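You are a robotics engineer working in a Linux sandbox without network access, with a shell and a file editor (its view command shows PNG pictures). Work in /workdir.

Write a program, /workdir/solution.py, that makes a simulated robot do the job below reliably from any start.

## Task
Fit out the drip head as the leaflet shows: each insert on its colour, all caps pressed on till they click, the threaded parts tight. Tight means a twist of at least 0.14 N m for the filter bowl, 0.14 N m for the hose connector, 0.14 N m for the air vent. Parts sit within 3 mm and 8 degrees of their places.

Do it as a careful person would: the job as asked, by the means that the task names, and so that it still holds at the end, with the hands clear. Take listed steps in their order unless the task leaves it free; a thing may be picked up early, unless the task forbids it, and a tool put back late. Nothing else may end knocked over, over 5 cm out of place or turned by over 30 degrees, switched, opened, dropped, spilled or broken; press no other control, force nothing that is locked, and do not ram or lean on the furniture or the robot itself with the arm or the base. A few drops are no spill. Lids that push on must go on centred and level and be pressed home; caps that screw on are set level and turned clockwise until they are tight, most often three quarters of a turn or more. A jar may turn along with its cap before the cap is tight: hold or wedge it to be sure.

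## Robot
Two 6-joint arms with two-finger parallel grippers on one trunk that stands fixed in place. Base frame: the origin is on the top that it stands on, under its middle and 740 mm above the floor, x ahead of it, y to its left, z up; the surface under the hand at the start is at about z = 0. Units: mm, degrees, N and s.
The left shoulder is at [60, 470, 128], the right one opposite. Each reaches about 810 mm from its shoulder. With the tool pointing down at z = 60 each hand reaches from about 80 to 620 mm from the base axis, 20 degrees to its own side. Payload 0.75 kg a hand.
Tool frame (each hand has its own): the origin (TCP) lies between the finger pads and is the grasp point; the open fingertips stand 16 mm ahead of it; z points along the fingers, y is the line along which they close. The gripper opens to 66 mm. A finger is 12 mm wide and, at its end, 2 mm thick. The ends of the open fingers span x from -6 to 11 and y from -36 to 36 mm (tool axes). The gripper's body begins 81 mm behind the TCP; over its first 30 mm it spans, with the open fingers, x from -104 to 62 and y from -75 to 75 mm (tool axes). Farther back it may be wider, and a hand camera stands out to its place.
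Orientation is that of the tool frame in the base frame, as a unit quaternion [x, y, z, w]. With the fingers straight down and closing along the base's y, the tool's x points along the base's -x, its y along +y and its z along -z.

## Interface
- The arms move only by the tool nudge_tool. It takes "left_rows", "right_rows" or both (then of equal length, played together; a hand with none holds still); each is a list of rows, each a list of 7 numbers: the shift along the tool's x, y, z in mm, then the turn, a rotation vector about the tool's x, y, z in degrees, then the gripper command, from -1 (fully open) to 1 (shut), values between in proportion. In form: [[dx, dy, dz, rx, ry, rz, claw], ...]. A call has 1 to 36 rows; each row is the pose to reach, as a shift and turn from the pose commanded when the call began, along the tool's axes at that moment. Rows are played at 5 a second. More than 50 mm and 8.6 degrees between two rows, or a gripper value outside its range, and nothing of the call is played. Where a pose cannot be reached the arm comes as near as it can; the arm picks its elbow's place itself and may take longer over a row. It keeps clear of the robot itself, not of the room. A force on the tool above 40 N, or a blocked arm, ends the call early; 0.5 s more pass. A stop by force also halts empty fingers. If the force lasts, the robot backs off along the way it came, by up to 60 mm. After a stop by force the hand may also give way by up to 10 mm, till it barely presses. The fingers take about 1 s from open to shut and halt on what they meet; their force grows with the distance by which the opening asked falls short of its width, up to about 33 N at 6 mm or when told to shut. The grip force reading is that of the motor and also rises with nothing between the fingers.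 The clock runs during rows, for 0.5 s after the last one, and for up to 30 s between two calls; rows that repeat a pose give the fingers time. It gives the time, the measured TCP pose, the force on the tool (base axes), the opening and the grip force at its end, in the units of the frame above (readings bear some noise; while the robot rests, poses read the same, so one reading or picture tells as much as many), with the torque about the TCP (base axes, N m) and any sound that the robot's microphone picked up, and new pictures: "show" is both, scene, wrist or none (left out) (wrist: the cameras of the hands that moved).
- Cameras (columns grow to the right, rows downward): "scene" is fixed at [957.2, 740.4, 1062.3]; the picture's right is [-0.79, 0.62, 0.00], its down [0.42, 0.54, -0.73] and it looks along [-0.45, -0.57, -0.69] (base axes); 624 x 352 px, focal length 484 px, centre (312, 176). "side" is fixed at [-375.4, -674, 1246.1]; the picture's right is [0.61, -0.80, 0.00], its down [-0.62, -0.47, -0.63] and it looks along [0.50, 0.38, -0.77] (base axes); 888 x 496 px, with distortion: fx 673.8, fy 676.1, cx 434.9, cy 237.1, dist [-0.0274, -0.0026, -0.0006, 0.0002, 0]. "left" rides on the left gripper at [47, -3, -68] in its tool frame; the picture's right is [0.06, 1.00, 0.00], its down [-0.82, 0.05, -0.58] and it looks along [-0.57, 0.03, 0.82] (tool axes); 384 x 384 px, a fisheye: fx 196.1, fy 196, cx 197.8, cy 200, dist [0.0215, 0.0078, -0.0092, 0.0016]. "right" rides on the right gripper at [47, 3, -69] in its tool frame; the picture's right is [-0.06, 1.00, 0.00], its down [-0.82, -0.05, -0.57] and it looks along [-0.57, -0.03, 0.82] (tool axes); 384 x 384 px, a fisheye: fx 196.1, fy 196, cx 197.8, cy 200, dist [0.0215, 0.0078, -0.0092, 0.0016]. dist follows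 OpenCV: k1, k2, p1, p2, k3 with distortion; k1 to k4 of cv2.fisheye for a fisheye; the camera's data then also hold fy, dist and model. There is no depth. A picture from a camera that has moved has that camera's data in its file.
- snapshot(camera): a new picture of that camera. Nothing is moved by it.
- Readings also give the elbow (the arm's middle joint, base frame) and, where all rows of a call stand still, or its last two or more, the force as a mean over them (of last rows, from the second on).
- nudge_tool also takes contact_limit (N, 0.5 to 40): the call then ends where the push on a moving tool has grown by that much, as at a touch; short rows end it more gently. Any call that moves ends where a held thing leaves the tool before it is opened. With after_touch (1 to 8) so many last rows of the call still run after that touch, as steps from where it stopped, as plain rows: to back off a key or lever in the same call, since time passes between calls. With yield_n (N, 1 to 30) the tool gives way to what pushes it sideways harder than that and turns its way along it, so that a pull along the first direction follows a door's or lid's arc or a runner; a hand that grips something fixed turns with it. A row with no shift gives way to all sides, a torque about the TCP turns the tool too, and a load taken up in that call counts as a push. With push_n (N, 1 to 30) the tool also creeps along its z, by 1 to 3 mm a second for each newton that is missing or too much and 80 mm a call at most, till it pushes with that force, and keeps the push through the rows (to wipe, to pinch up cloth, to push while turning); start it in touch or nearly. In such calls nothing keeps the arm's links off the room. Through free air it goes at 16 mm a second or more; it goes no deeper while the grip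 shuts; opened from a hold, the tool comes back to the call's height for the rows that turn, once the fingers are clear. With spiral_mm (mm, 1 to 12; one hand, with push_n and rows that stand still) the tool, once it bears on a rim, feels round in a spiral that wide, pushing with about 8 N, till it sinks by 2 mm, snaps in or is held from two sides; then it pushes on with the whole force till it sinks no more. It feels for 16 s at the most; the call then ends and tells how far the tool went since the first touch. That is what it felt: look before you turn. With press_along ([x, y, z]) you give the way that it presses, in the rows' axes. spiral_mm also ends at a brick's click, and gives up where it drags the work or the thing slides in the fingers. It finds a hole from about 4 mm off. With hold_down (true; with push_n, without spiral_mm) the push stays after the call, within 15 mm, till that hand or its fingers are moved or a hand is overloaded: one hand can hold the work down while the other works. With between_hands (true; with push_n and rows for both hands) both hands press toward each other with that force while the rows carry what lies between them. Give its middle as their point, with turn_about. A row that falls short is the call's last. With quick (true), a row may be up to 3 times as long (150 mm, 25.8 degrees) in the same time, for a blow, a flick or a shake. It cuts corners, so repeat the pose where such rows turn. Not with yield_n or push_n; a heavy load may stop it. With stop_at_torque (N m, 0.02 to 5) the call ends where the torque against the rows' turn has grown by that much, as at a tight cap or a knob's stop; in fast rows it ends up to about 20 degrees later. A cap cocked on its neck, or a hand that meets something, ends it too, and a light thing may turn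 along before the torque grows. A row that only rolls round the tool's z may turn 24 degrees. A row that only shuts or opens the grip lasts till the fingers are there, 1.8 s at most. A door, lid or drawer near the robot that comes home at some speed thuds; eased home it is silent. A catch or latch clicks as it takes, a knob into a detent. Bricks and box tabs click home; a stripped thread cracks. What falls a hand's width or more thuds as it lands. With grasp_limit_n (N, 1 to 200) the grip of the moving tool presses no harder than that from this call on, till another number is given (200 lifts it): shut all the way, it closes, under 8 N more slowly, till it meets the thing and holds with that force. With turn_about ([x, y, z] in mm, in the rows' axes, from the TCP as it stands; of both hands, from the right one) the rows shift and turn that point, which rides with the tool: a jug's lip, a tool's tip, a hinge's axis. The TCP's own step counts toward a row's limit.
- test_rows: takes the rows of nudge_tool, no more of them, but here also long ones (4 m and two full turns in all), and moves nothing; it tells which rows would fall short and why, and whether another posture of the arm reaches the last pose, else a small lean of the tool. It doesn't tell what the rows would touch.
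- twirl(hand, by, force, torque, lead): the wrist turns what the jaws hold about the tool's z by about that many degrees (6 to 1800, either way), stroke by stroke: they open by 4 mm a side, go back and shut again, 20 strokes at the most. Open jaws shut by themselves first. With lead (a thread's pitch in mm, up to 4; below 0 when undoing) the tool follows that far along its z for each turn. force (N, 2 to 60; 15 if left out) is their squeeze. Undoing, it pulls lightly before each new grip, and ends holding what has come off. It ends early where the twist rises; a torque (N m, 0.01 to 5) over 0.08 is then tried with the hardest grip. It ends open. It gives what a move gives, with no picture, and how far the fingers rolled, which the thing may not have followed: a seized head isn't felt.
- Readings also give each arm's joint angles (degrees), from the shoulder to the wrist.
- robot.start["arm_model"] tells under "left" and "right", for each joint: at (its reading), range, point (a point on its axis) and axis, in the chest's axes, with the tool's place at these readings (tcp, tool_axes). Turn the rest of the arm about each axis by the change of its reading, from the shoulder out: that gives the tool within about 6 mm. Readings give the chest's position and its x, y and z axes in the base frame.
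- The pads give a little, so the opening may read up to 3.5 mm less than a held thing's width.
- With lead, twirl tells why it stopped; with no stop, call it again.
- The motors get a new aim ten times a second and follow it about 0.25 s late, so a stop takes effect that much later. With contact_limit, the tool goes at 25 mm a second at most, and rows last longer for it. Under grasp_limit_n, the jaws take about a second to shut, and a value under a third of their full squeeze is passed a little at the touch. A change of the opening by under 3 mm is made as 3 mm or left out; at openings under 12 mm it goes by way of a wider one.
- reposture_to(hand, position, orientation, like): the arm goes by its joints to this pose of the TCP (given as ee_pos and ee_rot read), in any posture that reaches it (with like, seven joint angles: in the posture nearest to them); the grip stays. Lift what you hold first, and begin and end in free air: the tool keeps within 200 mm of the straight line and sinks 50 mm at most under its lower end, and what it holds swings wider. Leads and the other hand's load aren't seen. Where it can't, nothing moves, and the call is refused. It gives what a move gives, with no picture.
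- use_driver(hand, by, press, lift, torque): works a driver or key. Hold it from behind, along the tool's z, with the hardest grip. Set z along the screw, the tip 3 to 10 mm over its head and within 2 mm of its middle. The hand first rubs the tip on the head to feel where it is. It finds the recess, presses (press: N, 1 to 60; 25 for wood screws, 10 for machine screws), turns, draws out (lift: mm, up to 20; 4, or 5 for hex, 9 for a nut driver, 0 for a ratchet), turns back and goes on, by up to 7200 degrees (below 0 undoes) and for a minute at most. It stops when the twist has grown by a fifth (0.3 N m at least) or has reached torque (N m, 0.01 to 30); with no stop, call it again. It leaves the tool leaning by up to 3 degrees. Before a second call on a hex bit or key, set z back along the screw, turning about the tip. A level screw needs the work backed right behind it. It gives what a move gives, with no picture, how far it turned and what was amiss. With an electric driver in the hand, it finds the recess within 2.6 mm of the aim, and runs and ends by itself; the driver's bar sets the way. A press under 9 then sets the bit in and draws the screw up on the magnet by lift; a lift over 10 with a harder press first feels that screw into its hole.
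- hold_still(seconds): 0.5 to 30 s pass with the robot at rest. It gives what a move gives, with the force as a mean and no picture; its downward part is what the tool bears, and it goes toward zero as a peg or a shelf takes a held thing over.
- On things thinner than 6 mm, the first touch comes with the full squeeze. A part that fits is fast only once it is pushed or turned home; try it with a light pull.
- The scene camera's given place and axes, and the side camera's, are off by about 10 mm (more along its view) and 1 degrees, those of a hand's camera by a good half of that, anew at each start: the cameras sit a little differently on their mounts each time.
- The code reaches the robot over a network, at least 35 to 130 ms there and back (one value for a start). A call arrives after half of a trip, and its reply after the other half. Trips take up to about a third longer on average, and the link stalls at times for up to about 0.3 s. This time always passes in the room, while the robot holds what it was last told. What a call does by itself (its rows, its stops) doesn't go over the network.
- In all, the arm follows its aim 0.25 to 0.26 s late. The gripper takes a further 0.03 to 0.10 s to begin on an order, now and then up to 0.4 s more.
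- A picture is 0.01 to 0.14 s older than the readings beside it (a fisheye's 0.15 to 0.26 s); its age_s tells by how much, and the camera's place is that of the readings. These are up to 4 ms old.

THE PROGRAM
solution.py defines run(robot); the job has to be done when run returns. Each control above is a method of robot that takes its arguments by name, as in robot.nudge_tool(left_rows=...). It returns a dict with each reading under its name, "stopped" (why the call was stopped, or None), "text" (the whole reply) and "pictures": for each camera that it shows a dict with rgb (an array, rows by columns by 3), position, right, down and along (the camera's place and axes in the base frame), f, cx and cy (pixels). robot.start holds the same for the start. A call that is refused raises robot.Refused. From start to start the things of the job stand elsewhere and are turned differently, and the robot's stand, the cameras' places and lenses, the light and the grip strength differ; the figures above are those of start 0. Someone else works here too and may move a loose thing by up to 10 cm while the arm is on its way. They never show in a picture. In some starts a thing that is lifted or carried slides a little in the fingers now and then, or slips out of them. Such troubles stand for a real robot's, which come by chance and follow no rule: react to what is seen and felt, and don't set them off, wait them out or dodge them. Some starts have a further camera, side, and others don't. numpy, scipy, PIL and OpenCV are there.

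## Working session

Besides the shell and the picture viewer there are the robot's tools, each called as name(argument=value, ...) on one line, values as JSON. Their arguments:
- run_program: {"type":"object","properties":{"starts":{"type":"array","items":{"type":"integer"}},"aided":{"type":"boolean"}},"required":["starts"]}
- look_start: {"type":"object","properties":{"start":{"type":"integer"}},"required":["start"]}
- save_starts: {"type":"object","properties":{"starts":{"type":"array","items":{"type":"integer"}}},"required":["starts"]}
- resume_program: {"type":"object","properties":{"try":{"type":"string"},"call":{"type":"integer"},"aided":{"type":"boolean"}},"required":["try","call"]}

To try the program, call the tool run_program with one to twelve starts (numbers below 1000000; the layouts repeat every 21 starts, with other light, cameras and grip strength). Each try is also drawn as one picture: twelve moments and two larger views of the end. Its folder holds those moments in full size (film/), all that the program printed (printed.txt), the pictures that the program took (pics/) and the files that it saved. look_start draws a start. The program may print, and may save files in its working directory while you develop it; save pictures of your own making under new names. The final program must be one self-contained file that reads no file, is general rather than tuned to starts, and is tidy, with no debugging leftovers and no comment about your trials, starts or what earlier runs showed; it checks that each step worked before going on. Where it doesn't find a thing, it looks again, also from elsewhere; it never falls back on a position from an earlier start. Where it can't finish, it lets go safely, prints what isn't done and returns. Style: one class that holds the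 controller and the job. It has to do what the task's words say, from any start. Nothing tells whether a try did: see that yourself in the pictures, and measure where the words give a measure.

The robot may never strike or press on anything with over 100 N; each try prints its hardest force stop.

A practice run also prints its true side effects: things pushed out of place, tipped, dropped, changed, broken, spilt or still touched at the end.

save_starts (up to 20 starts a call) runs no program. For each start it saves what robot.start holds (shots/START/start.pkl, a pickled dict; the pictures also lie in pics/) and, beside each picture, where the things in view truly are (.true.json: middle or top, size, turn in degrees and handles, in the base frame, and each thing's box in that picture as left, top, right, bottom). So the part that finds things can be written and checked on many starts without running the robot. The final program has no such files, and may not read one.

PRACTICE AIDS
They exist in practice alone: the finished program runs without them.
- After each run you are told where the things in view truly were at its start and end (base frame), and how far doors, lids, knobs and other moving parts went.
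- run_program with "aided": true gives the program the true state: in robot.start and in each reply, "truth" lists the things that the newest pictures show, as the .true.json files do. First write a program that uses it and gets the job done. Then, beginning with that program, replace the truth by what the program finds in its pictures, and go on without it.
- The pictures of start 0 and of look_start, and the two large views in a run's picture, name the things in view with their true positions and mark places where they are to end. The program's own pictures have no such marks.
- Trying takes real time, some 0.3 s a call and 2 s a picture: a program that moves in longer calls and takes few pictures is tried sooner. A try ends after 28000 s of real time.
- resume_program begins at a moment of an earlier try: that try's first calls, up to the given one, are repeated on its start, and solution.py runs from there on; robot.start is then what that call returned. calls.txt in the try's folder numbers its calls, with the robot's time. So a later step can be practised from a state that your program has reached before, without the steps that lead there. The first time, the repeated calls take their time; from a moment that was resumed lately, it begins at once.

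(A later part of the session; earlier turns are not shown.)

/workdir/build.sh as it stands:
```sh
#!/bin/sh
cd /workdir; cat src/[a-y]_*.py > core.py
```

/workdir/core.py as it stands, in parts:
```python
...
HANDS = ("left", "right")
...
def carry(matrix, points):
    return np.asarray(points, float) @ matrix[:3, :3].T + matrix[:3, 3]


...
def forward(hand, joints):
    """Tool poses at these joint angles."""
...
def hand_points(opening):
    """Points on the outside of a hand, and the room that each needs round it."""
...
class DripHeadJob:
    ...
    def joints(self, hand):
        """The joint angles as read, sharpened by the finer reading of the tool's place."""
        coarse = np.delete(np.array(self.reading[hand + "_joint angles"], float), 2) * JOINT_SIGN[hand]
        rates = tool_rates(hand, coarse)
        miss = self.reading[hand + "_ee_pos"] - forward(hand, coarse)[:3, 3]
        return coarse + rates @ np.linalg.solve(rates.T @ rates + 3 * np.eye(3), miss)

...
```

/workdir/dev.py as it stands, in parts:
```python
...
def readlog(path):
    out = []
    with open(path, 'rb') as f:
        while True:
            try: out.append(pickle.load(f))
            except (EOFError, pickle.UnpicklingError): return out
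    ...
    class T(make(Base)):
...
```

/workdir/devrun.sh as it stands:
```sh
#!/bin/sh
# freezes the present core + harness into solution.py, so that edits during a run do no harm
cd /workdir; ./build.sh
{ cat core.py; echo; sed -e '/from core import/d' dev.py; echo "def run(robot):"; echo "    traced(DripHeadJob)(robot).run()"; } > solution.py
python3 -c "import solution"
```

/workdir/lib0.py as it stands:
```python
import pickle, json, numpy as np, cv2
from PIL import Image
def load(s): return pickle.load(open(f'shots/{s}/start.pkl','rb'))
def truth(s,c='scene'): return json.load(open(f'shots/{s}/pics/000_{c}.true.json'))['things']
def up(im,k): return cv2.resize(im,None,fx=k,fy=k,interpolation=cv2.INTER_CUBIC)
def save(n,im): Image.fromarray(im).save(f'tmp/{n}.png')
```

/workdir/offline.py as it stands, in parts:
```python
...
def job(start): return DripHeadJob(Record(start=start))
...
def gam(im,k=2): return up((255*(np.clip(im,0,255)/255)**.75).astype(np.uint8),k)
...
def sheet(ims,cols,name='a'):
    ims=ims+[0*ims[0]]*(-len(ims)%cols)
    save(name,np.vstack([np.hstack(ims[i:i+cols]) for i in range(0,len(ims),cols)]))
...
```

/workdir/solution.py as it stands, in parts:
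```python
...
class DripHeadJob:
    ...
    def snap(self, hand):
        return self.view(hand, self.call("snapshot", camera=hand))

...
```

run_program(starts=[0,9,11,13,19,20,10,15], aided=true)

```text
start 0: the program ran to its end; ended at 766 s after 388 calls; force stops 0; side effects: none; picture: runs/015_start0/film.png
truly, at the start (base frame, mm): red flow insert middle [263.0, -17.0, 29.0], turned 163.0 degrees; blue flow insert middle [280.0, -430.0, 17.0], turned 118.0 degrees; yellow flow insert middle [126.0, -188.0, 17.0], turned -77.0 degrees; yellow flow insert middle [510.0, -130.0, 17.0], turned -77.0 degrees; red flow insert middle [428.0, -194.0, 17.0], turned 125.0 degrees; blue flow insert middle [459.0, -372.0, 17.0], turned -34.0 degrees; filter screen middle [235.0, 387.0, 28.0], turned 16.0 degrees; clear outlet cap middle [338.0, -340.0, 21.0], turned 124.0 degrees; clear outlet cap middle [119.0, -85.0, 21.0], turned 93.0 degrees; blanking cap middle [446.0, -297.0, 8.0], turned 53.0 degrees; clear outlet cap middle [546.0, -270.0, 21.0], turned -8.0 degrees; clear outlet cap middle [443.0, 3.0, 21.0], turned 8.0 degrees; clear outlet cap middle [569.0, -452.0, 21.0], turned 18.0 degrees; clear outlet cap middle [382.0, -236.0, 21.0], turned 175.0 degrees; blanking cap middle [475.0, -191.0, 8.0], turned 80.0 degrees; filter bowl middle [487.0, 173.0, 33.0], turned -133.0 degrees
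truly, at the end (base frame, mm): red flow insert middle [358.0, 5.0, 55.0], turned -137.0 degrees; blue flow insert middle [358.0, -45.0, 55.0], turned 167.0 degrees; yellow flow insert middle [358.0, -145.0, 55.0], turned -108.0 degrees; yellow flow insert middle [302.0, 5.0, 55.0], turned 22.0 degrees; red flow insert middle [302.0, -45.0, 55.0], turned 144.0 degrees; blue flow insert middle [302.0, -95.0, 55.0], turned 15.0 degrees; filter screen middle [330.0, 73.0, 66.0], turned -15.0 degrees; clear outlet cap middle [358.0, -145.0, 67.0], turned 153.0 degrees; clear outlet cap middle [358.0, -45.0, 67.0], turned 72.0 degrees; blanking cap middle [358.0, -95.0, 54.0], turned 82.0 degrees; clear outlet cap middle [302.0, -95.0, 67.0], turned 31.0 degrees; clear outlet cap middle [358.0, 5.0, 67.0], turned 18.0 degrees; clear outlet cap middle [302.0, -45.0, 67.0], turned 77.0 degrees; clear outlet cap middle [302.0, 5.0, 67.0], turned -165.0 degrees; blanking cap middle [302.0, -145.0, 54.0], turned 39.0 degrees; filter bowl middle [330.0, 73.0, 71.0], turned 4.0 degrees

start 9: the program ran to its end; ended at 415 s after 205 calls; force stops 0; side effects: none; picture: runs/015_start9/film.png
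truly, at the start (base frame, mm): red flow insert middle [263.0, -381.0, 6.0], turned -70.0 degrees; blue flow insert middle [188.0, -204.0, 17.0], turned -135.0 degrees; yellow flow insert middle [204.0, -431.0, 17.0], turned 92.0 degrees; yellow flow insert middle [199.0, 50.0, 17.0], turned -48.0 degrees; red flow insert middle [138.0, -125.0, 17.0], turned 106.0 degrees; blue flow insert middle [407.0, -511.0, 17.0], turned -33.0 degrees; filter screen middle [434.0, 173.0, 28.0], turned 176.0 degrees; clear outlet cap middle [445.0, -120.0, 21.0], turned -28.0 degrees; clear outlet cap middle [568.0, -437.0, 21.0], turned 47.0 degrees; blanking cap middle [418.0, -378.0, 8.0], turned 103.0 degrees; clear outlet cap middle [343.0, -450.0, 21.0], turned -104.0 degrees; clear outlet cap middle [476.0, -58.0, 21.0], turned 71.0 degrees; clear outlet cap middle [56.0, -288.0, 21.0], turned -9.0 degrees; clear outlet cap middle [514.0, -232.0, 21.0], turned -126.0 degrees; blanking cap middle [442.0, -241.0, 8.0], turned -31.0 degrees; filter bowl middle [462.0, 98.0, 33.0], turned -48.0 degrees
truly, at the end (base frame, mm): red flow insert middle [358.0, 6.0, 55.0], turned -53.0 degrees; blue flow insert middle [358.0, -45.0, 55.0], turned -145.0 degrees; yellow flow insert middle [302.0, 5.0, 55.0], turned 142.0 degrees; yellow flow insert middle [358.0, -145.0, 55.0], turned -68.0 degrees; red flow insert middle [302.0, -44.0, 55.0], turned 87.0 degrees; blue flow insert middle [302.0, -94.0, 55.0], turned -33.0 degrees; filter screen middle [434.0, 173.0, 28.0], turned 176.0 degrees; clear outlet cap middle [302.0, -45.0, 67.0], turned -9.0 degrees; clear outlet cap middle [302.0, 5.0, 67.0], turned 106.0 degrees; blanking cap middle [418.0, -378.0, 8.0], turned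 103.0 degrees; clear outlet cap middle [358.0, -145.0, 67.0], turned -54.0 degrees; clear outlet cap middle [476.0, -58.0, 21.0], turned 71.0 degrees; clear outlet cap middle [56.0, -288.0, 21.0], turned -9.0 degrees; clear outlet cap middle [302.0, -95.0, 67.0], turned -96.0 degrees; blanking cap middle [442.0, -241.0, 8.0], turned -31.0 degrees; filter bowl middle [462.0, 98.0, 33.0], turned -48.0 degrees
Stopped: the right hand was stopped: stopped in row 4 (right hand): the arm was blocked (upper arm on something outside); the commanded pose is now the measured one.
Not fitted: cap, cap, blank, blank, screen, bowl, connector, vent

start 11: the program ran to its end; ended at 776 s after 396 calls; force stops 0; side effects: none; picture: runs/015_start11/film.png
truly, at the start (base frame, mm): red flow insert middle [261.0, -137.0, 29.0], turned 108.0 degrees; blue flow insert middle [513.0, -207.0, 17.0], turned 68.0 degrees; yellow flow insert middle [280.0, -282.0, 27.0], turned -159.0 degrees; yellow flow insert middle [358.0, -532.0, 17.0], turned -130.0 degrees; red flow insert middle [192.0, 19.0, 17.0], turned -96.0 degrees; blue flow insert middle [264.0, -222.0, 17.0], turned 149.0 degrees; filter screen middle [499.0, 162.0, 28.0], turned -72.0 degrees; clear outlet cap middle [543.0, -265.0, 21.0], turned 42.0 degrees; clear outlet cap middle [388.0, -384.0, 21.0], turned -104.0 degrees; blanking cap middle [378.0, -229.0, 8.0], turned 140.0 degrees; clear outlet cap middle [264.0, -450.0, 21.0], turned -57.0 degrees; clear outlet cap middle [516.0, -367.0, 21.0], turned -11.0 degrees; clear outlet cap middle [460.0, -444.0, 21.0], turned 136.0 degrees; clear outlet cap middle [175.0, -85.0, 21.0], turned -57.0 degrees; blanking cap middle [451.0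, -147.0, 8.0], turned 101.0 degrees; filter bowl middle [307.0, 347.0, 33.0], turned 16.0 degrees
truly, at the end (base frame, mm): red flow insert middle [302.0, -45.0, 55.0], turned -172.0 degrees; blue flow insert middle [302.0, -95.0, 55.0], turned 97.0 degrees; yellow flow insert middle [302.0, 5.0, 55.0], turned -137.0 degrees; yellow flow insert middle [358.0, -145.0, 55.0], turned -170.0 degrees; red flow insert middle [358.0, 5.0, 55.0], turned 43.0 degrees; blue flow insert middle [358.0, -45.0, 55.0], turned 150.0 degrees; filter screen middle [330.0, 72.0, 66.0], turned -102.0 degrees; clear outlet cap middle [302.0, -95.0, 67.0], turned 82.0 degrees; clear outlet cap middle [302.0, 5.0, 67.0], turned -54.0 degrees; blanking cap middle [358.0, -95.0, 54.0], turned 151.0 degrees; clear outlet cap middle [358.0, -145.0, 67.0], turned -17.0 degrees; clear outlet cap middle [358.0, 5.0, 67.0], turned 39.0 degrees; clear outlet cap middle [302.0, -45.0, 67.0], turned -164.0 degrees; clear outlet cap middle [358.0, -45.0, 67.0], turned -78.0 degrees; blanking cap middle [302.0, -145.0, 54.0], turned 111.0 degrees; filter bowl middle [330.0, 73.0, 71.0], turned 152.0 degrees

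start 13: the program ran to its end; ended at 888 s after 453 calls; force stops 0; side effects: none; picture: runs/015_start13/film.png
truly, at the start (base frame, mm): red flow insert middle [102.0, -54.0, 17.0], turned 14.0 degrees; blue flow insert middle [187.0, -566.0, 17.0], turned -101.0 degrees; yellow flow insert middle [395.0, -516.0, 17.0], turned 85.0 degrees; yellow flow insert middle [100.0, -340.0, 6.0], turned 142.0 degrees; red flow insert middle [91.0, 10.0, 17.0], turned 88.0 degrees; blue flow insert middle [197.0, -340.0, 6.0], turned 11.0 degrees; filter screen middle [10.0, 95.0, 28.0], turned 159.0 degrees; clear outlet cap middle [129.0, -272.0, 21.0], turned -126.0 degrees; clear outlet cap middle [192.0, -239.0, 21.0], turned -51.0 degrees; blanking cap middle [409.0, -378.0, 8.0], turned -25.0 degrees; clear outlet cap middle [374.0, -219.0, 21.0], turned -179.0 degrees; clear outlet cap middle [356.0, -331.0, 21.0], turned -127.0 degrees; clear outlet cap middle [512.0, -423.0, 21.0], turned 72.0 degrees; clear outlet cap middle [439.0, -118.0, 21.0], turned 55.0 degrees; blanking cap middle [342.0, -518.0, 8.0], turned -4.0 degrees; filter bowl middle [432.0, 294.0, 33.0], turned -35.0 degrees
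truly, at the end (base frame, mm): red flow insert middle [308.0, -95.0, 55.0], turned -6.0 degrees; blue flow insert middle [308.0, -145.0, 55.0], turned 139.0 degrees; yellow flow insert middle [252.0, -95.0, 55.0], turned 155.0 degrees; yellow flow insert middle [308.0, -245.0, 55.0], turned 11.0 degrees; red flow insert middle [252.0, -145.0, 55.0], turned 107.0 degrees; blue flow insert middle [252.0, -195.0, 55.0], turned -51.0 degrees; filter screen middle [281.0, -27.0, 66.0], turned 158.0 degrees; clear outlet cap middle [308.0, -145.0, 67.0], turned -146.0 degrees; clear outlet cap middle [308.0, -95.0, 67.0], turned -42.0 degrees; blanking cap middle [252.0, -245.0, 54.0], turned 14.0 degrees; clear outlet cap middle [252.0, -95.0, 67.0], turned -150.0 degrees; clear outlet cap middle [308.0, -245.0, 67.0], turned -107.0 degrees; clear outlet cap middle [252.0, -145.0, 67.0], turned 132.0 degrees; clear outlet cap middle [252.0, -195.0, 67.0], turned 65.0 degrees; blanking cap middle [308.0, -195.0, 54.0], turned 55.0 degrees; filter bowl middle [280.0, -27.0, 71.0], turned 75.0 degrees

start 19: the program ran to its end; ended at 767 s after 372 calls; force stops 0; side effects: none; picture: runs/015_start19/film.png
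truly, at the start (base frame, mm): red flow insert middle [353.0, -403.0, 17.0], turned 10.0 degrees; blue flow insert middle [257.0, -270.0, 27.0], turned -94.0 degrees; yellow flow insert middle [292.0, -427.0, 17.0], turned -44.0 degrees; yellow flow insert middle [472.0, -394.0, 17.0], turned 145.0 degrees; red flow insert middle [308.0, -470.0, 17.0], turned -13.0 degrees; blue flow insert middle [492.0, -253.0, 17.0], turned -17.0 degrees; filter screen middle [162.0, 197.0, 28.0], turned -89.0 degrees; clear outlet cap middle [346.0, -233.0, 21.0], turned -117.0 degrees; clear outlet cap middle [487.0, 27.0, 21.0], turned 156.0 degrees; blanking cap middle [549.0, -375.0, 8.0], turned 160.0 degrees; clear outlet cap middle [147.0, -222.0, 21.0], turned -46.0 degrees; clear outlet cap middle [356.0, -336.0, 21.0], turned -26.0 degrees; clear outlet cap middle [94.0, -104.0, 21.0], turned -2.0 degrees; clear outlet cap middle [429.0, -426.0, 21.0], turned 97.0 degrees; blanking cap middle [498.0, -324.0, 8.0], turned 110.0 degrees; filter bowl middle [59.0, 171.0, 33.0], turned -101.0 degrees
truly, at the end (base frame, mm): red flow insert middle [302.0, -45.0, 55.0], turned 60.0 degrees; blue flow insert middle [358.0, -44.0, 55.0], turned -83.0 degrees; yellow flow insert middle [358.0, -145.0, 55.0], turned -3.0 degrees; yellow flow insert middle [302.0, 5.0, 55.0], turned -164.0 degrees; red flow insert middle [358.0, 5.0, 55.0], turned 48.0 degrees; blue flow insert middle [303.0, -95.0, 55.0], turned 14.0 degrees; filter screen middle [330.0, 73.0, 66.0], turned -78.0 degrees; clear outlet cap middle [302.0, 5.0, 67.0], turned -96.0 degrees; clear outlet cap middle [358.0, 5.0, 67.0], turned 146.0 degrees; blanking cap middle [302.0, -145.0, 54.0], turned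 -160.0 degrees; clear outlet cap middle [358.0, -45.0, 67.0], turned -65.0 degrees; clear outlet cap middle [302.0, -45.0, 67.0], turned 15.0 degrees; clear outlet cap middle [358.0, -145.0, 67.0], turned -30.0 degrees; clear outlet cap middle [302.0, -95.0, 67.0], turned 148.0 degrees; blanking cap middle [358.0, -95.0, 54.0], turned 141.0 degrees; filter bowl middle [330.0, 73.0, 71.0], turned 95.0 degrees

start 20: the program ran to its end; ended at 793 s after 400 calls; force stops 0; side effects: none; picture: runs/015_start20/film.png
truly, at the start (base frame, mm): red flow insert middle [383.0, -211.0, 6.0], turned -18.0 degrees; blue flow insert middle [141.0, -127.0, 17.0], turned 104.0 degrees; yellow flow insert middle [336.0, -232.0, 17.0], turned 51.0 degrees; yellow flow insert middle [207.0, -129.0, 17.0], turned 28.0 degrees; red flow insert middle [210.0, -201.0, 17.0], turned 3.0 degrees; blue flow insert middle [219.0, -462.0, 17.0], turned -174.0 degrees; filter screen middle [172.0, 52.0, 28.0], turned -5.0 degrees; clear outlet cap middle [436.0, -355.0, 21.0], turned -7.0 degrees; clear outlet cap middle [413.0, -252.0, 21.0], turned 157.0 degrees; blanking cap middle [446.0, -201.0, 8.0], turned -118.0 degrees; clear outlet cap middle [322.0, -543.0, 21.0], turned 63.0 degrees; clear outlet cap middle [421.0, 45.0, 21.0], turned -5.0 degrees; clear outlet cap middle [100.0, -247.0, 21.0], turned 70.0 degrees; clear outlet cap middle [222.0, -520.0, 21.0], turned -79.0 degrees; blanking cap middle [347.0, -345.0, 8.0], turned 150.0 degrees; filter bowl middle [38.0, 190.0, 33.0], turned -24.0 degrees
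truly, at the end (base frame, mm): red flow insert middle [358.0, 5.0, 55.0], turned 169.0 degrees; blue flow insert middle [358.0, -45.0, 55.0], turned 84.0 degrees; yellow flow insert middle [302.0, 5.0, 55.0], turned 71.0 degrees; yellow flow insert middle [358.0, -145.0, 55.0], turned 18.0 degrees; red flow insert middle [302.0, -45.0, 55.0], turned 2.0 degrees; blue flow insert middle [302.0, -95.0, 55.0], turned -113.0 degrees; filter screen middle [330.0, 72.0, 66.0], turned 15.0 degrees; clear outlet cap middle [358.0, 5.0, 67.0], turned 64.0 degrees; clear outlet cap middle [302.0, -95.0, 67.0], turned -173.0 degrees; blanking cap middle [302.0, -145.0, 54.0], turned -98.0 degrees; clear outlet cap middle [358.0, -45.0, 67.0], turned -38.0 degrees; clear outlet cap middle [358.0, -145.0, 67.0], turned 2.0 degrees; clear outlet cap middle [302.0, 5.0, 67.0], turned 48.0 degrees; clear outlet cap middle [302.0, -45.0, 67.0], turned -79.0 degrees; blanking cap middle [358.0, -95.0, 54.0], turned -180.0 degrees; filter bowl middle [330.0, 73.0, 71.0], turned 178.0 degrees

start 10: the program ran to its end; ended at 30 s after 10 calls; force stops 1, the hardest at 40 N; side effects: none; picture: runs/015_start10/film.png
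truly, at the start (base frame, mm): red flow insert middle [434.0, -488.0, 17.0], turned -15.0 degrees; blue flow insert middle [418.0, -43.0, 6.0], turned -83.0 degrees; yellow flow insert middle [468.0, -267.0, 17.0], turned 180.0 degrees; yellow flow insert middle [59.0, -248.0, 17.0], turned -45.0 degrees; red flow insert middle [196.0, -132.0, 17.0], turned -121.0 degrees; blue flow insert middle [200.0, -166.0, 17.0], turned 152.0 degrees; filter screen middle [211.0, 2.0, 28.0], turned -131.0 degrees; clear outlet cap middle [334.0, -338.0, 21.0], turned 79.0 degrees; clear outlet cap middle [442.0, 8.0, 21.0], turned 23.0 degrees; blanking cap middle [562.0, -389.0, 8.0], turned -172.0 degrees; clear outlet cap middle [59.0, -164.0, 21.0], turned -60.0 degrees; clear outlet cap middle [67.0, -312.0, 21.0], turned -19.0 degrees; clear outlet cap middle [108.0, -42.0, 21.0], turned 14.0 degrees; clear outlet cap middle [404.0, -300.0, 21.0], turned -29.0 degrees; blanking cap middle [478.0, -46.0, 8.0], turned 17.0 degrees; filter bowl middle [141.0, 109.0, 33.0], turned 127.0 degrees
truly, at the end (base frame, mm): red flow insert middle [434.0, -488.0, 17.0], turned -15.0 degrees; blue flow insert middle [418.0, -43.0, 6.0], turned -83.0 degrees; yellow flow insert middle [468.0, -267.0, 17.0], turned 180.0 degrees; yellow flow insert middle [59.0, -248.0, 17.0], turned -45.0 degrees; red flow insert middle [196.0, -132.0, 17.0], turned -121.0 degrees; blue flow insert middle [200.0, -166.0, 17.0], turned 152.0 degrees; filter screen middle [211.0, 2.0, 28.0], turned -131.0 degrees; clear outlet cap middle [334.0, -338.0, 21.0], turned 79.0 degrees; clear outlet cap middle [442.0, 8.0, 21.0], turned 23.0 degrees; blanking cap middle [562.0, -389.0, 8.0], turned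 -172.0 degrees; clear outlet cap middle [59.0, -164.0, 21.0], turned -60.0 degrees; clear outlet cap middle [67.0, -312.0, 21.0], turned -19.0 degrees; clear outlet cap middle [108.0, -42.0, 21.0], turned 14.0 degrees; clear outlet cap middle [404.0, -300.0, 21.0], turned -29.0 degrees; blanking cap middle [478.0, -46.0, 8.0], turned 17.0 degrees; filter bowl middle [141.0, 109.0, 33.0], turned 127.0 degrees
Stopped: the left hand was stopped: stopped in row 3 (left hand): the force on the tool passed its limit at 40 N (the readings are from after the stop); the commanded pose is now the measured one.
Not fitted: blue, red, yellow, yellow, blue, red, cap, cap, cap, cap, cap, cap, blank, blank, screen, bowl, connector, vent

start 15: the program ran to its end; ended at 794 s after 405 calls; force stops 0; side effects: none; picture: runs/015_start15/film.png
truly, at the start (base frame, mm): red flow insert middle [415.0, -124.0, 17.0], turned -78.0 degrees; blue flow insert middle [280.0, -285.0, 17.0], turned -25.0 degrees; yellow flow insert middle [57.0, -71.0, 17.0], turned -7.0 degrees; yellow flow insert middle [351.0, -336.0, 17.0], turned -140.0 degrees; red flow insert middle [383.0, -122.0, 17.0], turned 62.0 degrees; blue flow insert middle [214.0, -163.0, 29.0], turned -175.0 degrees; filter screen middle [88.0, 260.0, 28.0], turned -156.0 degrees; clear outlet cap middle [213.0, -528.0, 21.0], turned 169.0 degrees; clear outlet cap middle [421.0, -51.0, 21.0], turned 44.0 degrees; blanking cap middle [387.0, -411.0, 8.0], turned 13.0 degrees; clear outlet cap middle [279.0, -336.0, 21.0], turned 87.0 degrees; clear outlet cap middle [26.0, -264.0, 21.0], turned 119.0 degrees; clear outlet cap middle [405.0, -221.0, 21.0], turned -77.0 degrees; clear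 outlet cap middle [470.0, -342.0, 21.0], turned 44.0 degrees; blanking cap middle [371.0, -513.0, 8.0], turned 19.0 degrees; filter bowl middle [158.0, -14.0, 33.0], turned -57.0 degrees
truly, at the end (base frame, mm): red flow insert middle [252.0, -95.0, 55.0], turned -59.0 degrees; blue flow insert middle [252.0, -145.0, 55.0], turned -5.0 degrees; yellow flow insert middle [308.0, -195.0, 55.0], turned 63.0 degrees; yellow flow insert middle [252.0, -45.0, 55.0], turned -91.0 degrees; red flow insert middle [308.0, -45.0, 55.0], turned 72.0 degrees; blue flow insert middle [308.0, -95.0, 55.0], turned -115.0 degrees; filter screen middle [280.0, 23.0, 66.0], turned -136.0 degrees; clear outlet cap middle [308.0, -95.0, 67.0], turned -111.0 degrees; clear outlet cap middle [308.0, -45.0, 67.0], turned 44.0 degrees; blanking cap middle [252.0, -195.0, 54.0], turned 62.0 degrees; clear outlet cap middle [252.0, -45.0, 67.0], turned 126.0 degrees; clear outlet cap middle [308.0, -195.0, 67.0], turned 68.0 degrees; clear outlet cap middle [252.0, -95.0, 67.0], turned -57.0 degrees; clear outlet cap middle [252.0, -145.0, 67.0], turned 83.0 degrees; blanking cap middle [308.0, -145.0, 54.0], turned 78.0 degrees; filter bowl middle [280.0, 23.0, 71.0], turned 123.0 degrees
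```

```bash
cd /workdir
cat > rep.sh <<'E'
#!/bin/sh
for d in runs/$1_start*; do echo "## $d"; grep -v "heard': .\{0,3\}snap.\{0,3\}}\|torque grew" $d/dev.txt | grep "SETBACK\|END\| ! \|inspect\|survey\|RELAY\|Traceback\|Error" | sed -e 's/; the commanded pose is now the measured one//' | cut -c1-${2:-190}; done
E
chmod +x rep.sh; ./rep.sh 015 | grep -v "survey right$\|survey left$"
```

```text
## runs/015_start0
[118 t242] SETBACK the cap part is no longer under the hand
[183 t354] SETBACK the cap part is not where it was seen
[185 t358]   inspect [444.3   -2.93  14.53] [('cap', 445, -4, 15, 0)]
[241 t450] SETBACK the bowl part is not where it was seen
[388 t766] END 18
## runs/015_start10
[9 t25]    ! {'stopped': 'stopped in row 3 (left hand): the force on the tool passed its limit at 40 N (the readings are from after the stop)'}
[10 t30] END 0
## runs/015_start11
[69 t156] SETBACK the yellow part is not where it was seen
[83 t183]   inspect [ 363.1 -528.7   16.7] [('yellow', 361, -533, 17, 0), ('cap', 520, -367, 15, 0), ('cap', 393, -385, 15, 0), ('cap', 464, -445, 15, 0), ('cap', 267, -449, 15, 0)]
[184 t364] plan cap [ 522.48 -372.39   13.4 ] tip 90 right slant -48 cost 10.6 RELAY [ 450. -335.    0.]
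[185 t370] SETBACK the cap part is not where it was seen
[187 t375]   inspect [ 519.59 -371.11   13.4 ] [('cap', 521, -368, 15, 0)]
[289 t561]   inspect [485.94  22.03  22.  ] [('connector', 487, 22, 22, 0)]
[289 t561] plan connector [487.48  21.94  22.  ] tip 0 left slant 24 cost 8.5 RELAY [485. 175.   0.]
[396 t776] END 18
## runs/015_start13
[48 t113]    ! {'right hand out of reach, approached as far as the arm can': "row 2 (row 2: the arm would meet the robot's body; short by 3.0 mm and 0.0 degrees)"}
[48 t113] SETBACK the fingers did not get down round the blue part
[52 t120]    ! {'right hand out of reach, approached as far as the arm can': "row 3 (row 3: the arm would meet the robot's body; short by 4.0 mm and 0.0 degrees)"}
[52 t120] SETBACK the fingers did not get down round the blue part
[55 t125]    ! {'right hand out of reach, approached as far as the arm can': "row 4 (row 4: the arm would meet the robot's body; short by 7.0 mm and 0.0 degrees)"}
[56 t126]    ! {'right hand out of reach, approached as far as the arm can': "row 1 (row 1: the arm would meet the robot's body; short by 8.0 mm and 1.0 degrees)"}
[56 t126] SETBACK the fingers did not get down round the blue part
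[57 t127] plan blue [ 198.78 -342.37    5.8 ] tip 90 right slant 61 cost 19.4 RELAY [  35. -165.    0.]
[104 t218] plan yellow [ 103.01 -342.27    5.8 ] tip 90 right slant 61 cost 20.6 RELAY [  35. -165.    0.]
[130 t272]    ! {'right hand out of reach, approached as far as the arm can': "row 4 (row 4: the arm would meet the robot's body; short by 6.0 mm and 0.0 degrees)"}
[130 t272] SETBACK the fingers did not get down round the blue part
[134 t278]    ! {'right hand out of reach, approached as far as the arm can': "row 1 (row 1: the arm would meet the robot's body; short by 5.0 mm and 0.0 degrees)"}
[134 t278] SETBACK the fingers did not get down round the blue part
[138 t284]    ! {'right hand out of reach, approached as far as the arm can': "row 1 (row 1: the arm would meet the robot's body; short by 4.0 mm and 0.0 degrees)"}
[138 t284] SETBACK the fingers did not get down round the blue part
[141 t289]    ! {'right hand out of reach, approached as far as the arm can': "row 4 (row 4: the arm would meet the robot's body; short by 4.0 mm and 0.0 degrees)"}
[142 t289]    ! {'right hand out of reach, approached as far as the arm can': "row 1 (row 1: the arm would meet the robot's body; short by 6.0 mm and 1.0 degrees)"}
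[142 t289] SETBACK the fingers did not get down round the blue part
[146 t295]    ! {'right hand out of reach, approached as far as the arm can': "row 2 (row 2: the arm would meet the robot's body; short by 4.0 mm and 1.0 degrees)"}
[146 t295] SETBACK the fingers did not get down round the blue part
[150 t301]    ! {'right hand out of reach, approached as far as the arm can': "row 3 (row 3: the arm would meet the robot's body; short by 5.0 mm and 0.0 degrees)"}
[150 t301] SETBACK the fingers did not get down round the blue part
[154 t310]    ! {'right hand out of reach, approached as far as the arm can': "row 4 (row 4: the arm would meet the robot's body; short by 6.0 mm and 0.0 degrees)"}
[228 t439] SETBACK the cap part is no longer under the hand
[392 t752] plan vent [ 184.56 -138.72   20.5 ] tip 0 right slant 0 cost 6.2 RELAY [135. -40.   0.]
[453 t888] END 18
## runs/015_start15
[118 t232] SETBACK the cap part is no longer under the hand
[183 t344]   inspect [418.6  -47.61  13.99] [('cap', 389, 27, 15, 0)]
[183 t344] survey right 12
[194 t368] survey left 12
[356 t692]   inspect [393.44 300.68  20.5 ] [('vent', 395, 302, 20, 0)]
[405 t794] END 18
## runs/015_start19
[372 t767] END 18
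## runs/015_start20
[105 t209] plan red [ 397.8  -214.21    5.8 ] tip 90 right slant -90 cost 24.8 RELAY [186.65 -85.54   5.8 ]
[116 t231] plan red [194.85 -99.25   5.8 ] tip 90 right slant -48 cost 17.4 RELAY [  95. -145.    0.]
[205 t398] plan cap [ 451.72 -361.92   13.4 ] tip 90 right slant -48 cost 10.7 RELAY [ 450. -305.    0.]
[207 t404] SETBACK the cap part is no longer under the hand
[209 t411]   inspect [ 447.06 -360.37   13.32] [('blank', 462, -204, 8, 0), ('cap', 447, -359, 15, 0)]
[400 t793] END 18
## runs/015_start9
[57 t133]   inspect [ 137.78 -128.92   16.7 ] [('red', 140, -128, 17, 0), ('blue', 192, -210, 17, 0)]
[105 t215] plan red [ 265.38 -381.26    5.8 ] tip 90 right slant 90 cost 24.0 RELAY [ 173.3 -220.     5.8]
[116 t238] plan red [ 190.96 -220.65    5.8 ] tip 90 right slant -48 cost 17.2 RELAY [ 190. -215.    0.]
[117 t243] SETBACK the red part has to be taken another way
[119 t248] SETBACK the red part has to be taken another way
[120 t249] plan red [ 190.65 -220.56    5.75] tip 90 right slant -48 cost 20.7 RELAY [ 135. -190.    0.]
[121 t255] SETBACK the red part has to be taken another way
[123 t261] SETBACK the red part has to be taken another way
[124 t262] plan red [ 190.51 -220.79    6.51] tip 90 right slant 48 cost 19.8 RELAY [ 190. -215.    0.]
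[201 t408]    ! {'stopped': 'stopped in row 14 (right hand): the arm was blocked (upper arm on something outside)'}
[201 t408] SETBACK the right hand was stopped: stopped in row 14 (right hand): the arm was blocked (upper arm on something outside)
[202 t409]    ! {'stopped': 'stopped in row 3 (right hand): the arm was blocked (upper arm on something outside)'}
[202 t409] SETBACK the right hand was stopped: stopped in row 3 (right hand): the arm was blocked (upper arm on something outside)
[203 t411]    ! {'stopped': 'stopped in row 5 (right hand): the arm was blocked (upper arm on something outside)'}
[203 t411] SETBACK the right hand was stopped: stopped in row 5 (right hand): the arm was blocked (upper arm on something outside)
[204 t412]    ! {'stopped': 'stopped in row 4 (right hand): the arm was blocked (upper arm on something outside)'}
[205 t415] END 10
```

```bash
cd /workdir && python3 -c "
from offline import *
L=readlog('runs/015_start10/log.pkl')
for l in L[5:]: print(l[4]['n'],l[0],[k for k in l[1]],l[2]['left_ee_pos'],l[2]['left_joint angles'],l[2]['left_force'],l[2]['left_elbow'],l[2]['right_ee_pos'])
print(L[9][2]['text'][:600])
L=readlog('runs/015_start9/log.pkl')
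for l in L[200:205]: print(l[4]['n'],l[2]['right_ee_pos'],l[2]['right_joint angles'],l[2]['right_force'],l[2]['right_elbow'])
"; ls runs/015_start10/film runs/015_start9/film | tr '\n' ' '; python3 -c "
from offline import *
import PIL.Image as I
f=lambda p:np.array(I.open(p).convert('RGB'))
a=sorted(glob.glob('runs/015_start10/film/*'));b=sorted(glob.glob('runs/015_start9/film/*'))
sheet([f(a[-3]),f(a[-2]),f(b[-2]),f(b[-1])],2)"
```

```text
5 nudge_tool ['left_rows', 'show'] [368.4, -11.9, 124.0] [60.3, 47.6, 0.0, 35.7, -8.3, 93.3, 57.9] [-18.0, 31.9, -8.6] [189.9, 243.0, 285.9] [301.7, -437.1, 231.4]
6 nudge_tool ['left_rows', 'show'] [340.3, -55.5, 132.5] [68.7, 43.4, 0.0, 44.8, -20.9, 79.4, 56.1] [13.8, -35.2, 4.1] [151.1, 238.2, 305.0] [301.6, -437.1, 231.4]
7 nudge_tool ['left_rows', 'show'] [331.2, -24.2, 150.4] [63.7, 25.6, 0.0, 72.4, -8.3, 57.6, 12.1] [11.6, -24.4, 2.7] [141.1, 305.0, 373.0] [301.4, -437.2, 231.3]
8 nudge_tool ['left_rows', 'show'] [342.5, -41.7, 114.1] [61.5, 48.9, 0.0, 34.9, -1.2, 90.2, -16.3] [-17.8, 32.1, -7.4] [186.9, 237.1, 280.0] [301.4, -437.2, 231.2]
9 nudge_tool ['left_rows', 'show'] [338.9, -41.4, 119.2] [61.1, 47.1, 0.0, 37.4, 1.0, 88.7, -24.8] [-9.4, 17.5, -4.4] [186.0, 242.1, 288.9] [301.4, -437.2, 231.1]
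10 nudge_tool ['left_rows', 'show'] [299.4, 442.8, 229.0] [8.0, -22.8, 0.0, 112.6, -1.7, 89.6, 5.1] [13.7, -3.9, 5.7] [-1.0, 479.1, 428.1] [301.2, -437.2, 230.9]
clock: 25.1
left_ee_pos: [338.9, -41.4, 119.2]
left_ee_rot: [0.679, 0.731, -0.026, 0.054]
left_force: [-9.4, 17.5, -4.4]
left_moment: [-0.11, 0.04, -0.05]
left_gripper_width: 66.0
left_grasp_force: 0.0
left_joint angles: [61.1, 47.1, 0.0, 37.4, 1.0, 88.7, -24.8]
left_elbow: [186.0, 242.1, 288.9]
right_ee_pos: [301.4, -437.2, 231.1]
right_ee_rot: [0.003, 1.0, 0.009, 0.009]
right_force: [2.6, -0.7, 1.4]
right_moment: [-0.03, 0.04, 0.0]
right_gripper_width: 66.0
right_grasp_force: 0.0
right_joint angles: [7.0, -22.6, 0.0, 112.0, 0.9, 89.5, 7.3]
right_elbow: [0.2, -477.0, 428.1]
left joints allow 
200 [358.1, -144.1, 126.7] [46.9, 16.4, 0.0, 87.7, 1.5, 73.3, -3.9] [0.0, -0.4, -7.9] [157.1, -366.9, 398.9]
201 [61.0, -278.2, 113.1] [88.9, -27.5, 0.0, 138.8, 0.9, 69.3, 1.2] [3.2, -2.5, -6.9] [58.0, -556.0, 422.0]
202 [58.7, -280.0, 113.1] [89.2, -27.5, 0.0, 138.8, 1.2, 69.8, -5.3] [2.7, 0.3, 1.9] [58.9, -555.9, 422.1]
203 [56.2, -285.4, 105.4] [89.4, -27.5, 0.0, 140.4, 1.8, 68.9, 9.1] [-2.5, -4.1, -6.7] [58.9, -555.9, 422.1]
204 [56.8, -281.1, 138.2] [89.4, -27.5, 0.0, 133.8, 1.5, 77.5, 9.3] [1.2, 4.2, 4.9] [58.9, -555.9, 422.1]
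runs/015_start10/film: 00_0s.png 01_0s.png 02_6s.png 03_6s.png 04_14s.png 05_14s.png 06_21s.png 07_21s.png 08_30s.png 09_30s.png 10_30s.png 11_30s.png  runs/015_start9/film: 00_0s.png 01_27s.png 02_51s.png 03_77s.png 04_102s.png 05_124s.png 06_157s.png 07_189s.png 08_236s.png 09_299s.png 10_350s.png 11_415s.png 
```

View /workdir/tmp/a.png

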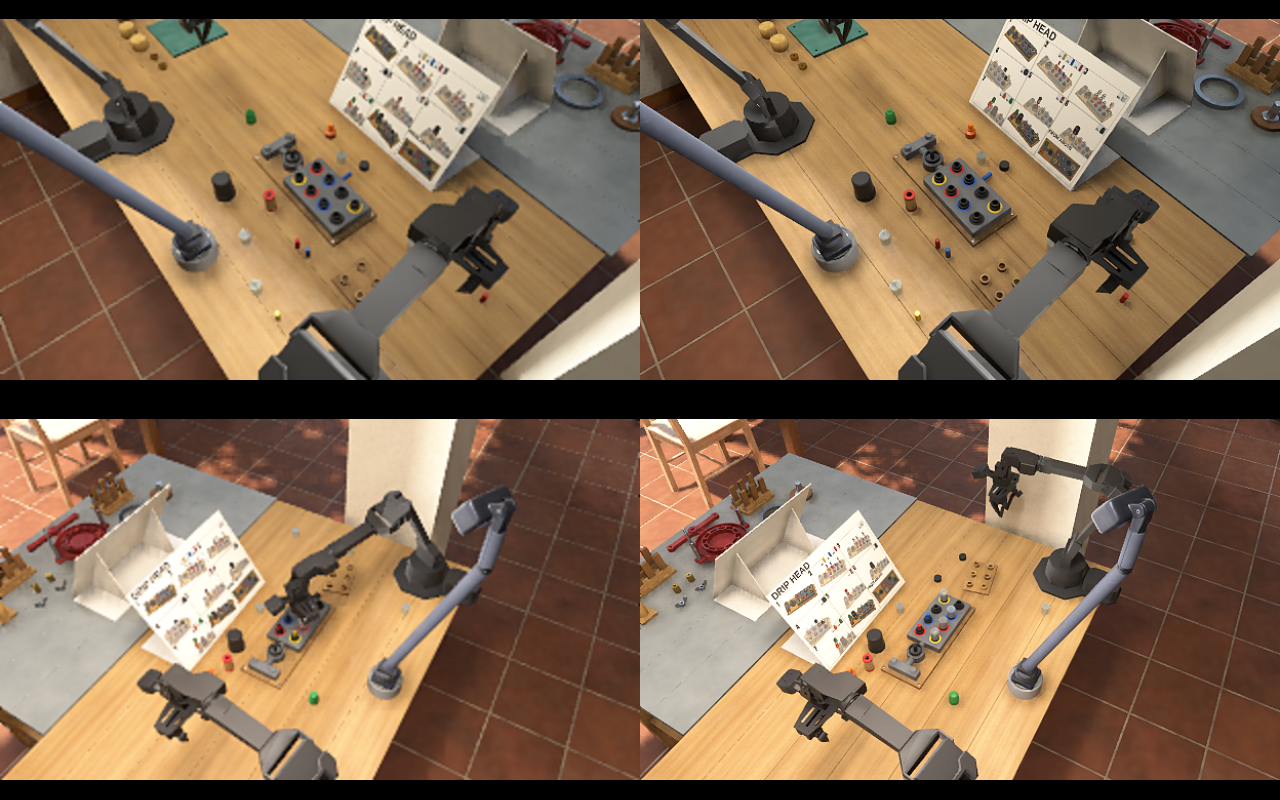

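```bash
cd /workdir && cat > t42.py <<'E'
from offline import *
D=[]
for d in sorted(glob.glob('runs/015_*')):
    L=readlog(d+'/log.pkl'); own=[]
    for l in L[1:]:
        r=l[2]
        if 'left_force' not in r: continue
        for h in HANDS:
            if h+'_rows' in l[1] and (r[h+'_ee_pos'][2]>95): own.append((r[h+'_joint angles'][3],np.linalg.norm(r[h+'_force'])))
    own=np.array(own); print(d,[ (a,round(own[(own[:,0]>=a)&(own[:,0]<b),1].max(initial=0))) for a,b in ((25,35),(35,40),(40,45),(45,50),(50,60),(60,70),(70,90))])
L=readlog('runs/015_start13/log.pkl'); j=job(L[0][2])
for n in (48,52,55,130,134,138,141,146,150,154,158,159,160):
    r=L[n][2]; j.reading=r; q=j.joints('right'); T=forward('right',q); P,room=hand_points(r['right_gripper_width']); P=carry(T,P)
    d=np.hypot(P[:,0]-60,P[:,1]+470)-room; k=d.argmin()
    print(n,any('reach' in k for k in r),q.round(0),T[:3,3].round(0),'nearest',d[k].round(0),P[k,2].round(0), hand_points(0)[0][k])
E
python3 t42.py; grep -A9 "^\[15[3-8] " runs/015_start13/dev.txt | cut -c1-140 | sed -n 6,14p
```

```text
runs/015_start0 [(25, 0), (35, 0), (40, 29), (45, 32), (50, 30), (60, 22), (70, 24)]
runs/015_start10 [(25, 37), (35, 38), (40, 38), (45, 0), (50, 30), (60, 0), (70, 27)]
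runs/015_start11 [(25, 8), (35, 37), (40, 35), (45, 36), (50, 32), (60, 29), (70, 24)]
runs/015_start13 [(25, 37), (35, 38), (40, 36), (45, 34), (50, 33), (60, 29), (70, 22)]
runs/015_start15 [(25, 34), (35, 33), (40, 36), (45, 30), (50, 29), (60, 26), (70, 22)]
runs/015_start19 [(25, 36), (35, 33), (40, 34), (45, 33), (50, 30), (60, 27), (70, 24)]
runs/015_start20 [(25, 0), (35, 25), (40, 34), (45, 34), (50, 32), (60, 25), (70, 27)]
runs/015_start9 [(25, 32), (35, 32), (40, 34), (45, 26), (50, 28), (60, 26), (70, 23)]
48 True [-37. -27. 153.   2.  54. -48.] [ 192. -562.   46.] nearest 89.0 157.0 [  25.   67. -110.]
52 True [-36. -26. 153.   2.  53. -87.] [ 191. -559.   43.] nearest 82.0 132.0 [ 25.  67. -90.]
55 True [-36. -29. 152.   2.  58. -78.] [ 190. -559.   56.] nearest 78.0 147.0 [ 25.  67. -90.]
130 True [-37. -26. 153.   2.  53. -38.] [ 192. -562.   43.] nearest 98.0 154.0 [  25.   67. -110.]
134 True [-37. -27. 152.   2.  55. -58.] [ 191. -561.   50.] nearest 83.0 141.0 [ 25.  67. -90.]
138 True [-37. -27. 153.   2.  55. -48.] [ 192. -561.   48.] nearest 89.0 159.0 [  25.   67. -110.]
141 True [-37. -28. 152.   2.  57. -58.] [ 191. -560.   54.] nearest 82.0 145.0 [ 25.  67. -90.]
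146 True [-37. -26. 153.   2.  53. -48.] [ 193. -563.   45.] nearest 90.0 155.0 [  25.   67. -110.]
150 True [-37. -26. 153.   2.  53. -38.] [ 192. -562.   42.] nearest 99.0 154.0 [  25.   67. -110.]
154 True [-36. -26. 154.   2.  52. -98.] [ 191. -559.   40.] nearest 81.0 151.0 [ -25.   67. -110.]
158 False [ 51.  13.  98.   2.  69. 110.] [ 310. -150.   99.] nearest 324.0 189.0 [-25. -67. -90.]
159 False [ 51.  14.  99.   2.  67. 110.] [ 310. -150.   88.] nearest 325.0 178.0 [-25. -67. -90.]
160 False [ 51.  14. 100.   2.  65. 110.] [ 309. -150.   79.] nearest 324.0 188.0 [ -25.  -67. -110.]
[157 t318]   hold [ 3.75 -0.14 40.44] [0. 0.] d [ 0.    0.14 -0.02] (30, 0.81) w 10.6
[158 t319]   desc z 59.0 err [ 0.92 -0.23 -1.04] tilt 0.1 F [2.1, 2.1, 6.6] M [-0.21, 0.3, 0.04]
[159 t320]   desc z 47.7 err [ 0.83  0.5  -1.34] tilt 0.1 F [1.7, 2.5, 6.5] M [-0.21, 0.26, 0.03]
[160 t321]   desc z 38.6 err [0.59 0.51 0.59] tilt 0.2 F [3.7, 4.3, 13.2] M [-0.31, 0.35, 0.03]
[163 t326]   released [('blue flow', [308.0, -145.0, 55.0], 0, [38.0, 72.0])]
[163 t326]   seated 1.00
[163 t326] checkpoint 163 
[163 t326] ===== red (28, 75)
[163 t326] plan red [109.1  -57.53  16.7 ] tip 0 right slant 0 cost 4.2 direct
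```

```bash
cd /workdir && for a in "0 116 121" "0 182 187" "0 240 243" "15 116 121" "13 226 231" "11 68 71" "11 184 186" "20 205 208" "9 116 119"; do set -- $a; echo "## $a"; awk -v a=$2 -v b=$3 '{n=substr($1,2)+0} n>=a && n<=b' runs/015_start$1/dev.txt | grep "plan\|locate\|SETB" | cut -c1-130; done; python3 - <<'E'
from offline import *
import PIL.Image as I
ims=[]
for s,n in ((0,117),(0,118),(0,183),(0,241),(15,118),(13,228),(11,69),(11,185),(20,206),(20,207)):
    L=readlog(f'runs/015_start{s}/log.pkl'); im=gam(list(L[n][2]['pictures'].values())[0]['rgb'][30:230,92:292],1.5); cv2.putText(im,f'{s}:{n}',(4,18),0,.6,(255,255,255),2); ims.append(im)
sheet(ims,5)
E
```

```text
## 0 116 121
[116 t238] plan cap [444.02  -1.24  15.4 ] tip 0 right slant 24 cost 2.2 direct
[117 t240]   locate True [444.3   -2.93  -0.87] moved [ 1.2   1.21 -0.87]
[118 t242]   locate False [444.3   -2.93  -0.87] moved [0. 0. 0.]
[118 t242] SETBACK the cap part is no longer under the hand
[119 t244] plan cap [ 544.78 -278.32   15.4 ] tip 0 right slant 0 cost 0.0 direct
[120 t247]   locate True [ 543.75 -277.28   -0.94] moved [ 0.58  0.37 -0.94]
[121 t249]   locate True [ 544.27 -277.13   -1.27] moved [ 0.52  0.15 -0.33]
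## 0 182 187
[182 t351] plan cap [ 476.59 -210.71   15.4 ] tip 0 right slant 12 cost 1.9 direct
[183 t354]   locate False [ 476.59 -210.71    0.  ] moved [0. 0. 0.]
[183 t354] SETBACK the cap part is not where it was seen
[185 t358] plan cap [444.64  -3.53  15.4 ] tip 0 right slant 24 cost 2.5 direct
[186 t359]   locate True [444.44  -2.56  -0.41] moved [ 0.93  1.14 -0.41]
[187 t361]   locate True [443.62  -3.45  -0.32] moved [-0.82 -0.89  0.09]
## 0 240 243
[240 t447] plan bowl [493.32 166.7   33.  ] tip 0 left slant 0 cost 0.1 direct
[241 t450] SETBACK the bowl part is not where it was seen
[242 t451] plan bowl [474.99 246.73  33.  ] tip 0 left slant 0 cost 0.1 direct
[243 t453]   locate True [473.83 242.24  -2.02] moved [-3.07  1.93 -2.02]
## 15 116 121
[116 t228] plan cap [419.95 -55.37  15.4 ] tip 0 right slant 0 cost 0.6 direct
[117 t230]   locate True [418.6  -47.61  -1.41] moved [ 0.38  0.61 -1.41]
[118 t232]   locate False [418.6  -47.61  -1.41] moved [0. 0. 0.]
[118 t232] SETBACK the cap part is no longer under the hand
[119 t233] plan cap [ 469.22 -347.26   15.4 ] tip 0 right slant 0 cost 0.0 direct
[120 t237]   locate True [ 468.52 -345.05   -1.28] moved [ 0.15  0.43 -1.28]
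[121 t238]   locate True [ 468.98 -345.35   -1.25] moved [ 0.46 -0.29  0.03]
## 13 226 231
[226 t434] plan cap [ 194.11 -244.25   15.4 ] tip 0 right slant 0 cost 0.4 direct
[227 t437]   locate True [ 193.88 -244.62   -0.19] moved [-0.3   0.12 -0.19]
[228 t439]   locate False [ 193.88 -244.62   -0.19] moved [0. 0. 0.]
[228 t439] SETBACK the cap part is no longer under the hand
[229 t441] plan cap [ 131.16 -274.43   15.4 ] tip 0 right slant 0 cost 0.0 direct
[230 t444]   locate True [ 131.7  -274.5    -1.19] moved [ 0.02  0.38 -1.19]
[231 t446]   locate True [ 131.6  -274.49   -1.42] moved [-0.11  0.01 -0.23]
## 11 68 71
[68 t152] plan yellow [ 360.34 -534.34   16.7 ] tip 0 right slant -12 cost 8.4 direct
[69 t156]   locate False [ 363.1 -528.7    0. ] moved [0. 0. 0.]
[69 t156] SETBACK the yellow part is not where it was seen
[70 t158] plan yellow [ 283.64 -279.95   26.7 ] tip 0 right slant 0 cost 4.3 direct
[71 t161]   locate True [ 284.85 -280.26   10.24] moved [-2.51 -1.66  0.24]
## 11 184 186
[184 t364] plan cap [ 522.48 -372.39   13.4 ] tip 90 right slant -48 cost 10.6 RELAY [ 450. -335.    0.]
[185 t370]   locate False [ 519.59 -386.51   13.4 ] moved [0. 0. 0.]
[185 t370] SETBACK the cap part is not where it was seen
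## 20 205 208
[205 t398] plan cap [ 451.72 -361.92   13.4 ] tip 90 right slant -48 cost 10.7 RELAY [ 450. -305.    0.]
[206 t402]   locate True [ 452.89 -374.63   13.32] moved [-3.75  0.6  -0.08]
[207 t404]   locate False [ 452.89 -374.63   13.32] moved [0. 0. 0.]
[207 t404] SETBACK the cap part is no longer under the hand
## 9 116 119
[116 t238] plan red [ 190.96 -220.65    5.8 ] tip 90 right slant -48 cost 17.2 RELAY [ 190. -215.    0.]
[117 t243]   locate True [ 177.66 -220.76   -0.64] moved [-1.42 -0.62 -0.64]
[117 t243] SETBACK the red part has to be taken another way
[118 t244] plan red [ 177.66 -220.76   16.06] tip 0 right slant 12 cost 7.8 direct
[119 t248]   locate True [ 173.95 -220.8     5.75] moved [ 0.01 -0.04 -0.05]
[119 t248] SETBACK the red part has to be taken another way
```

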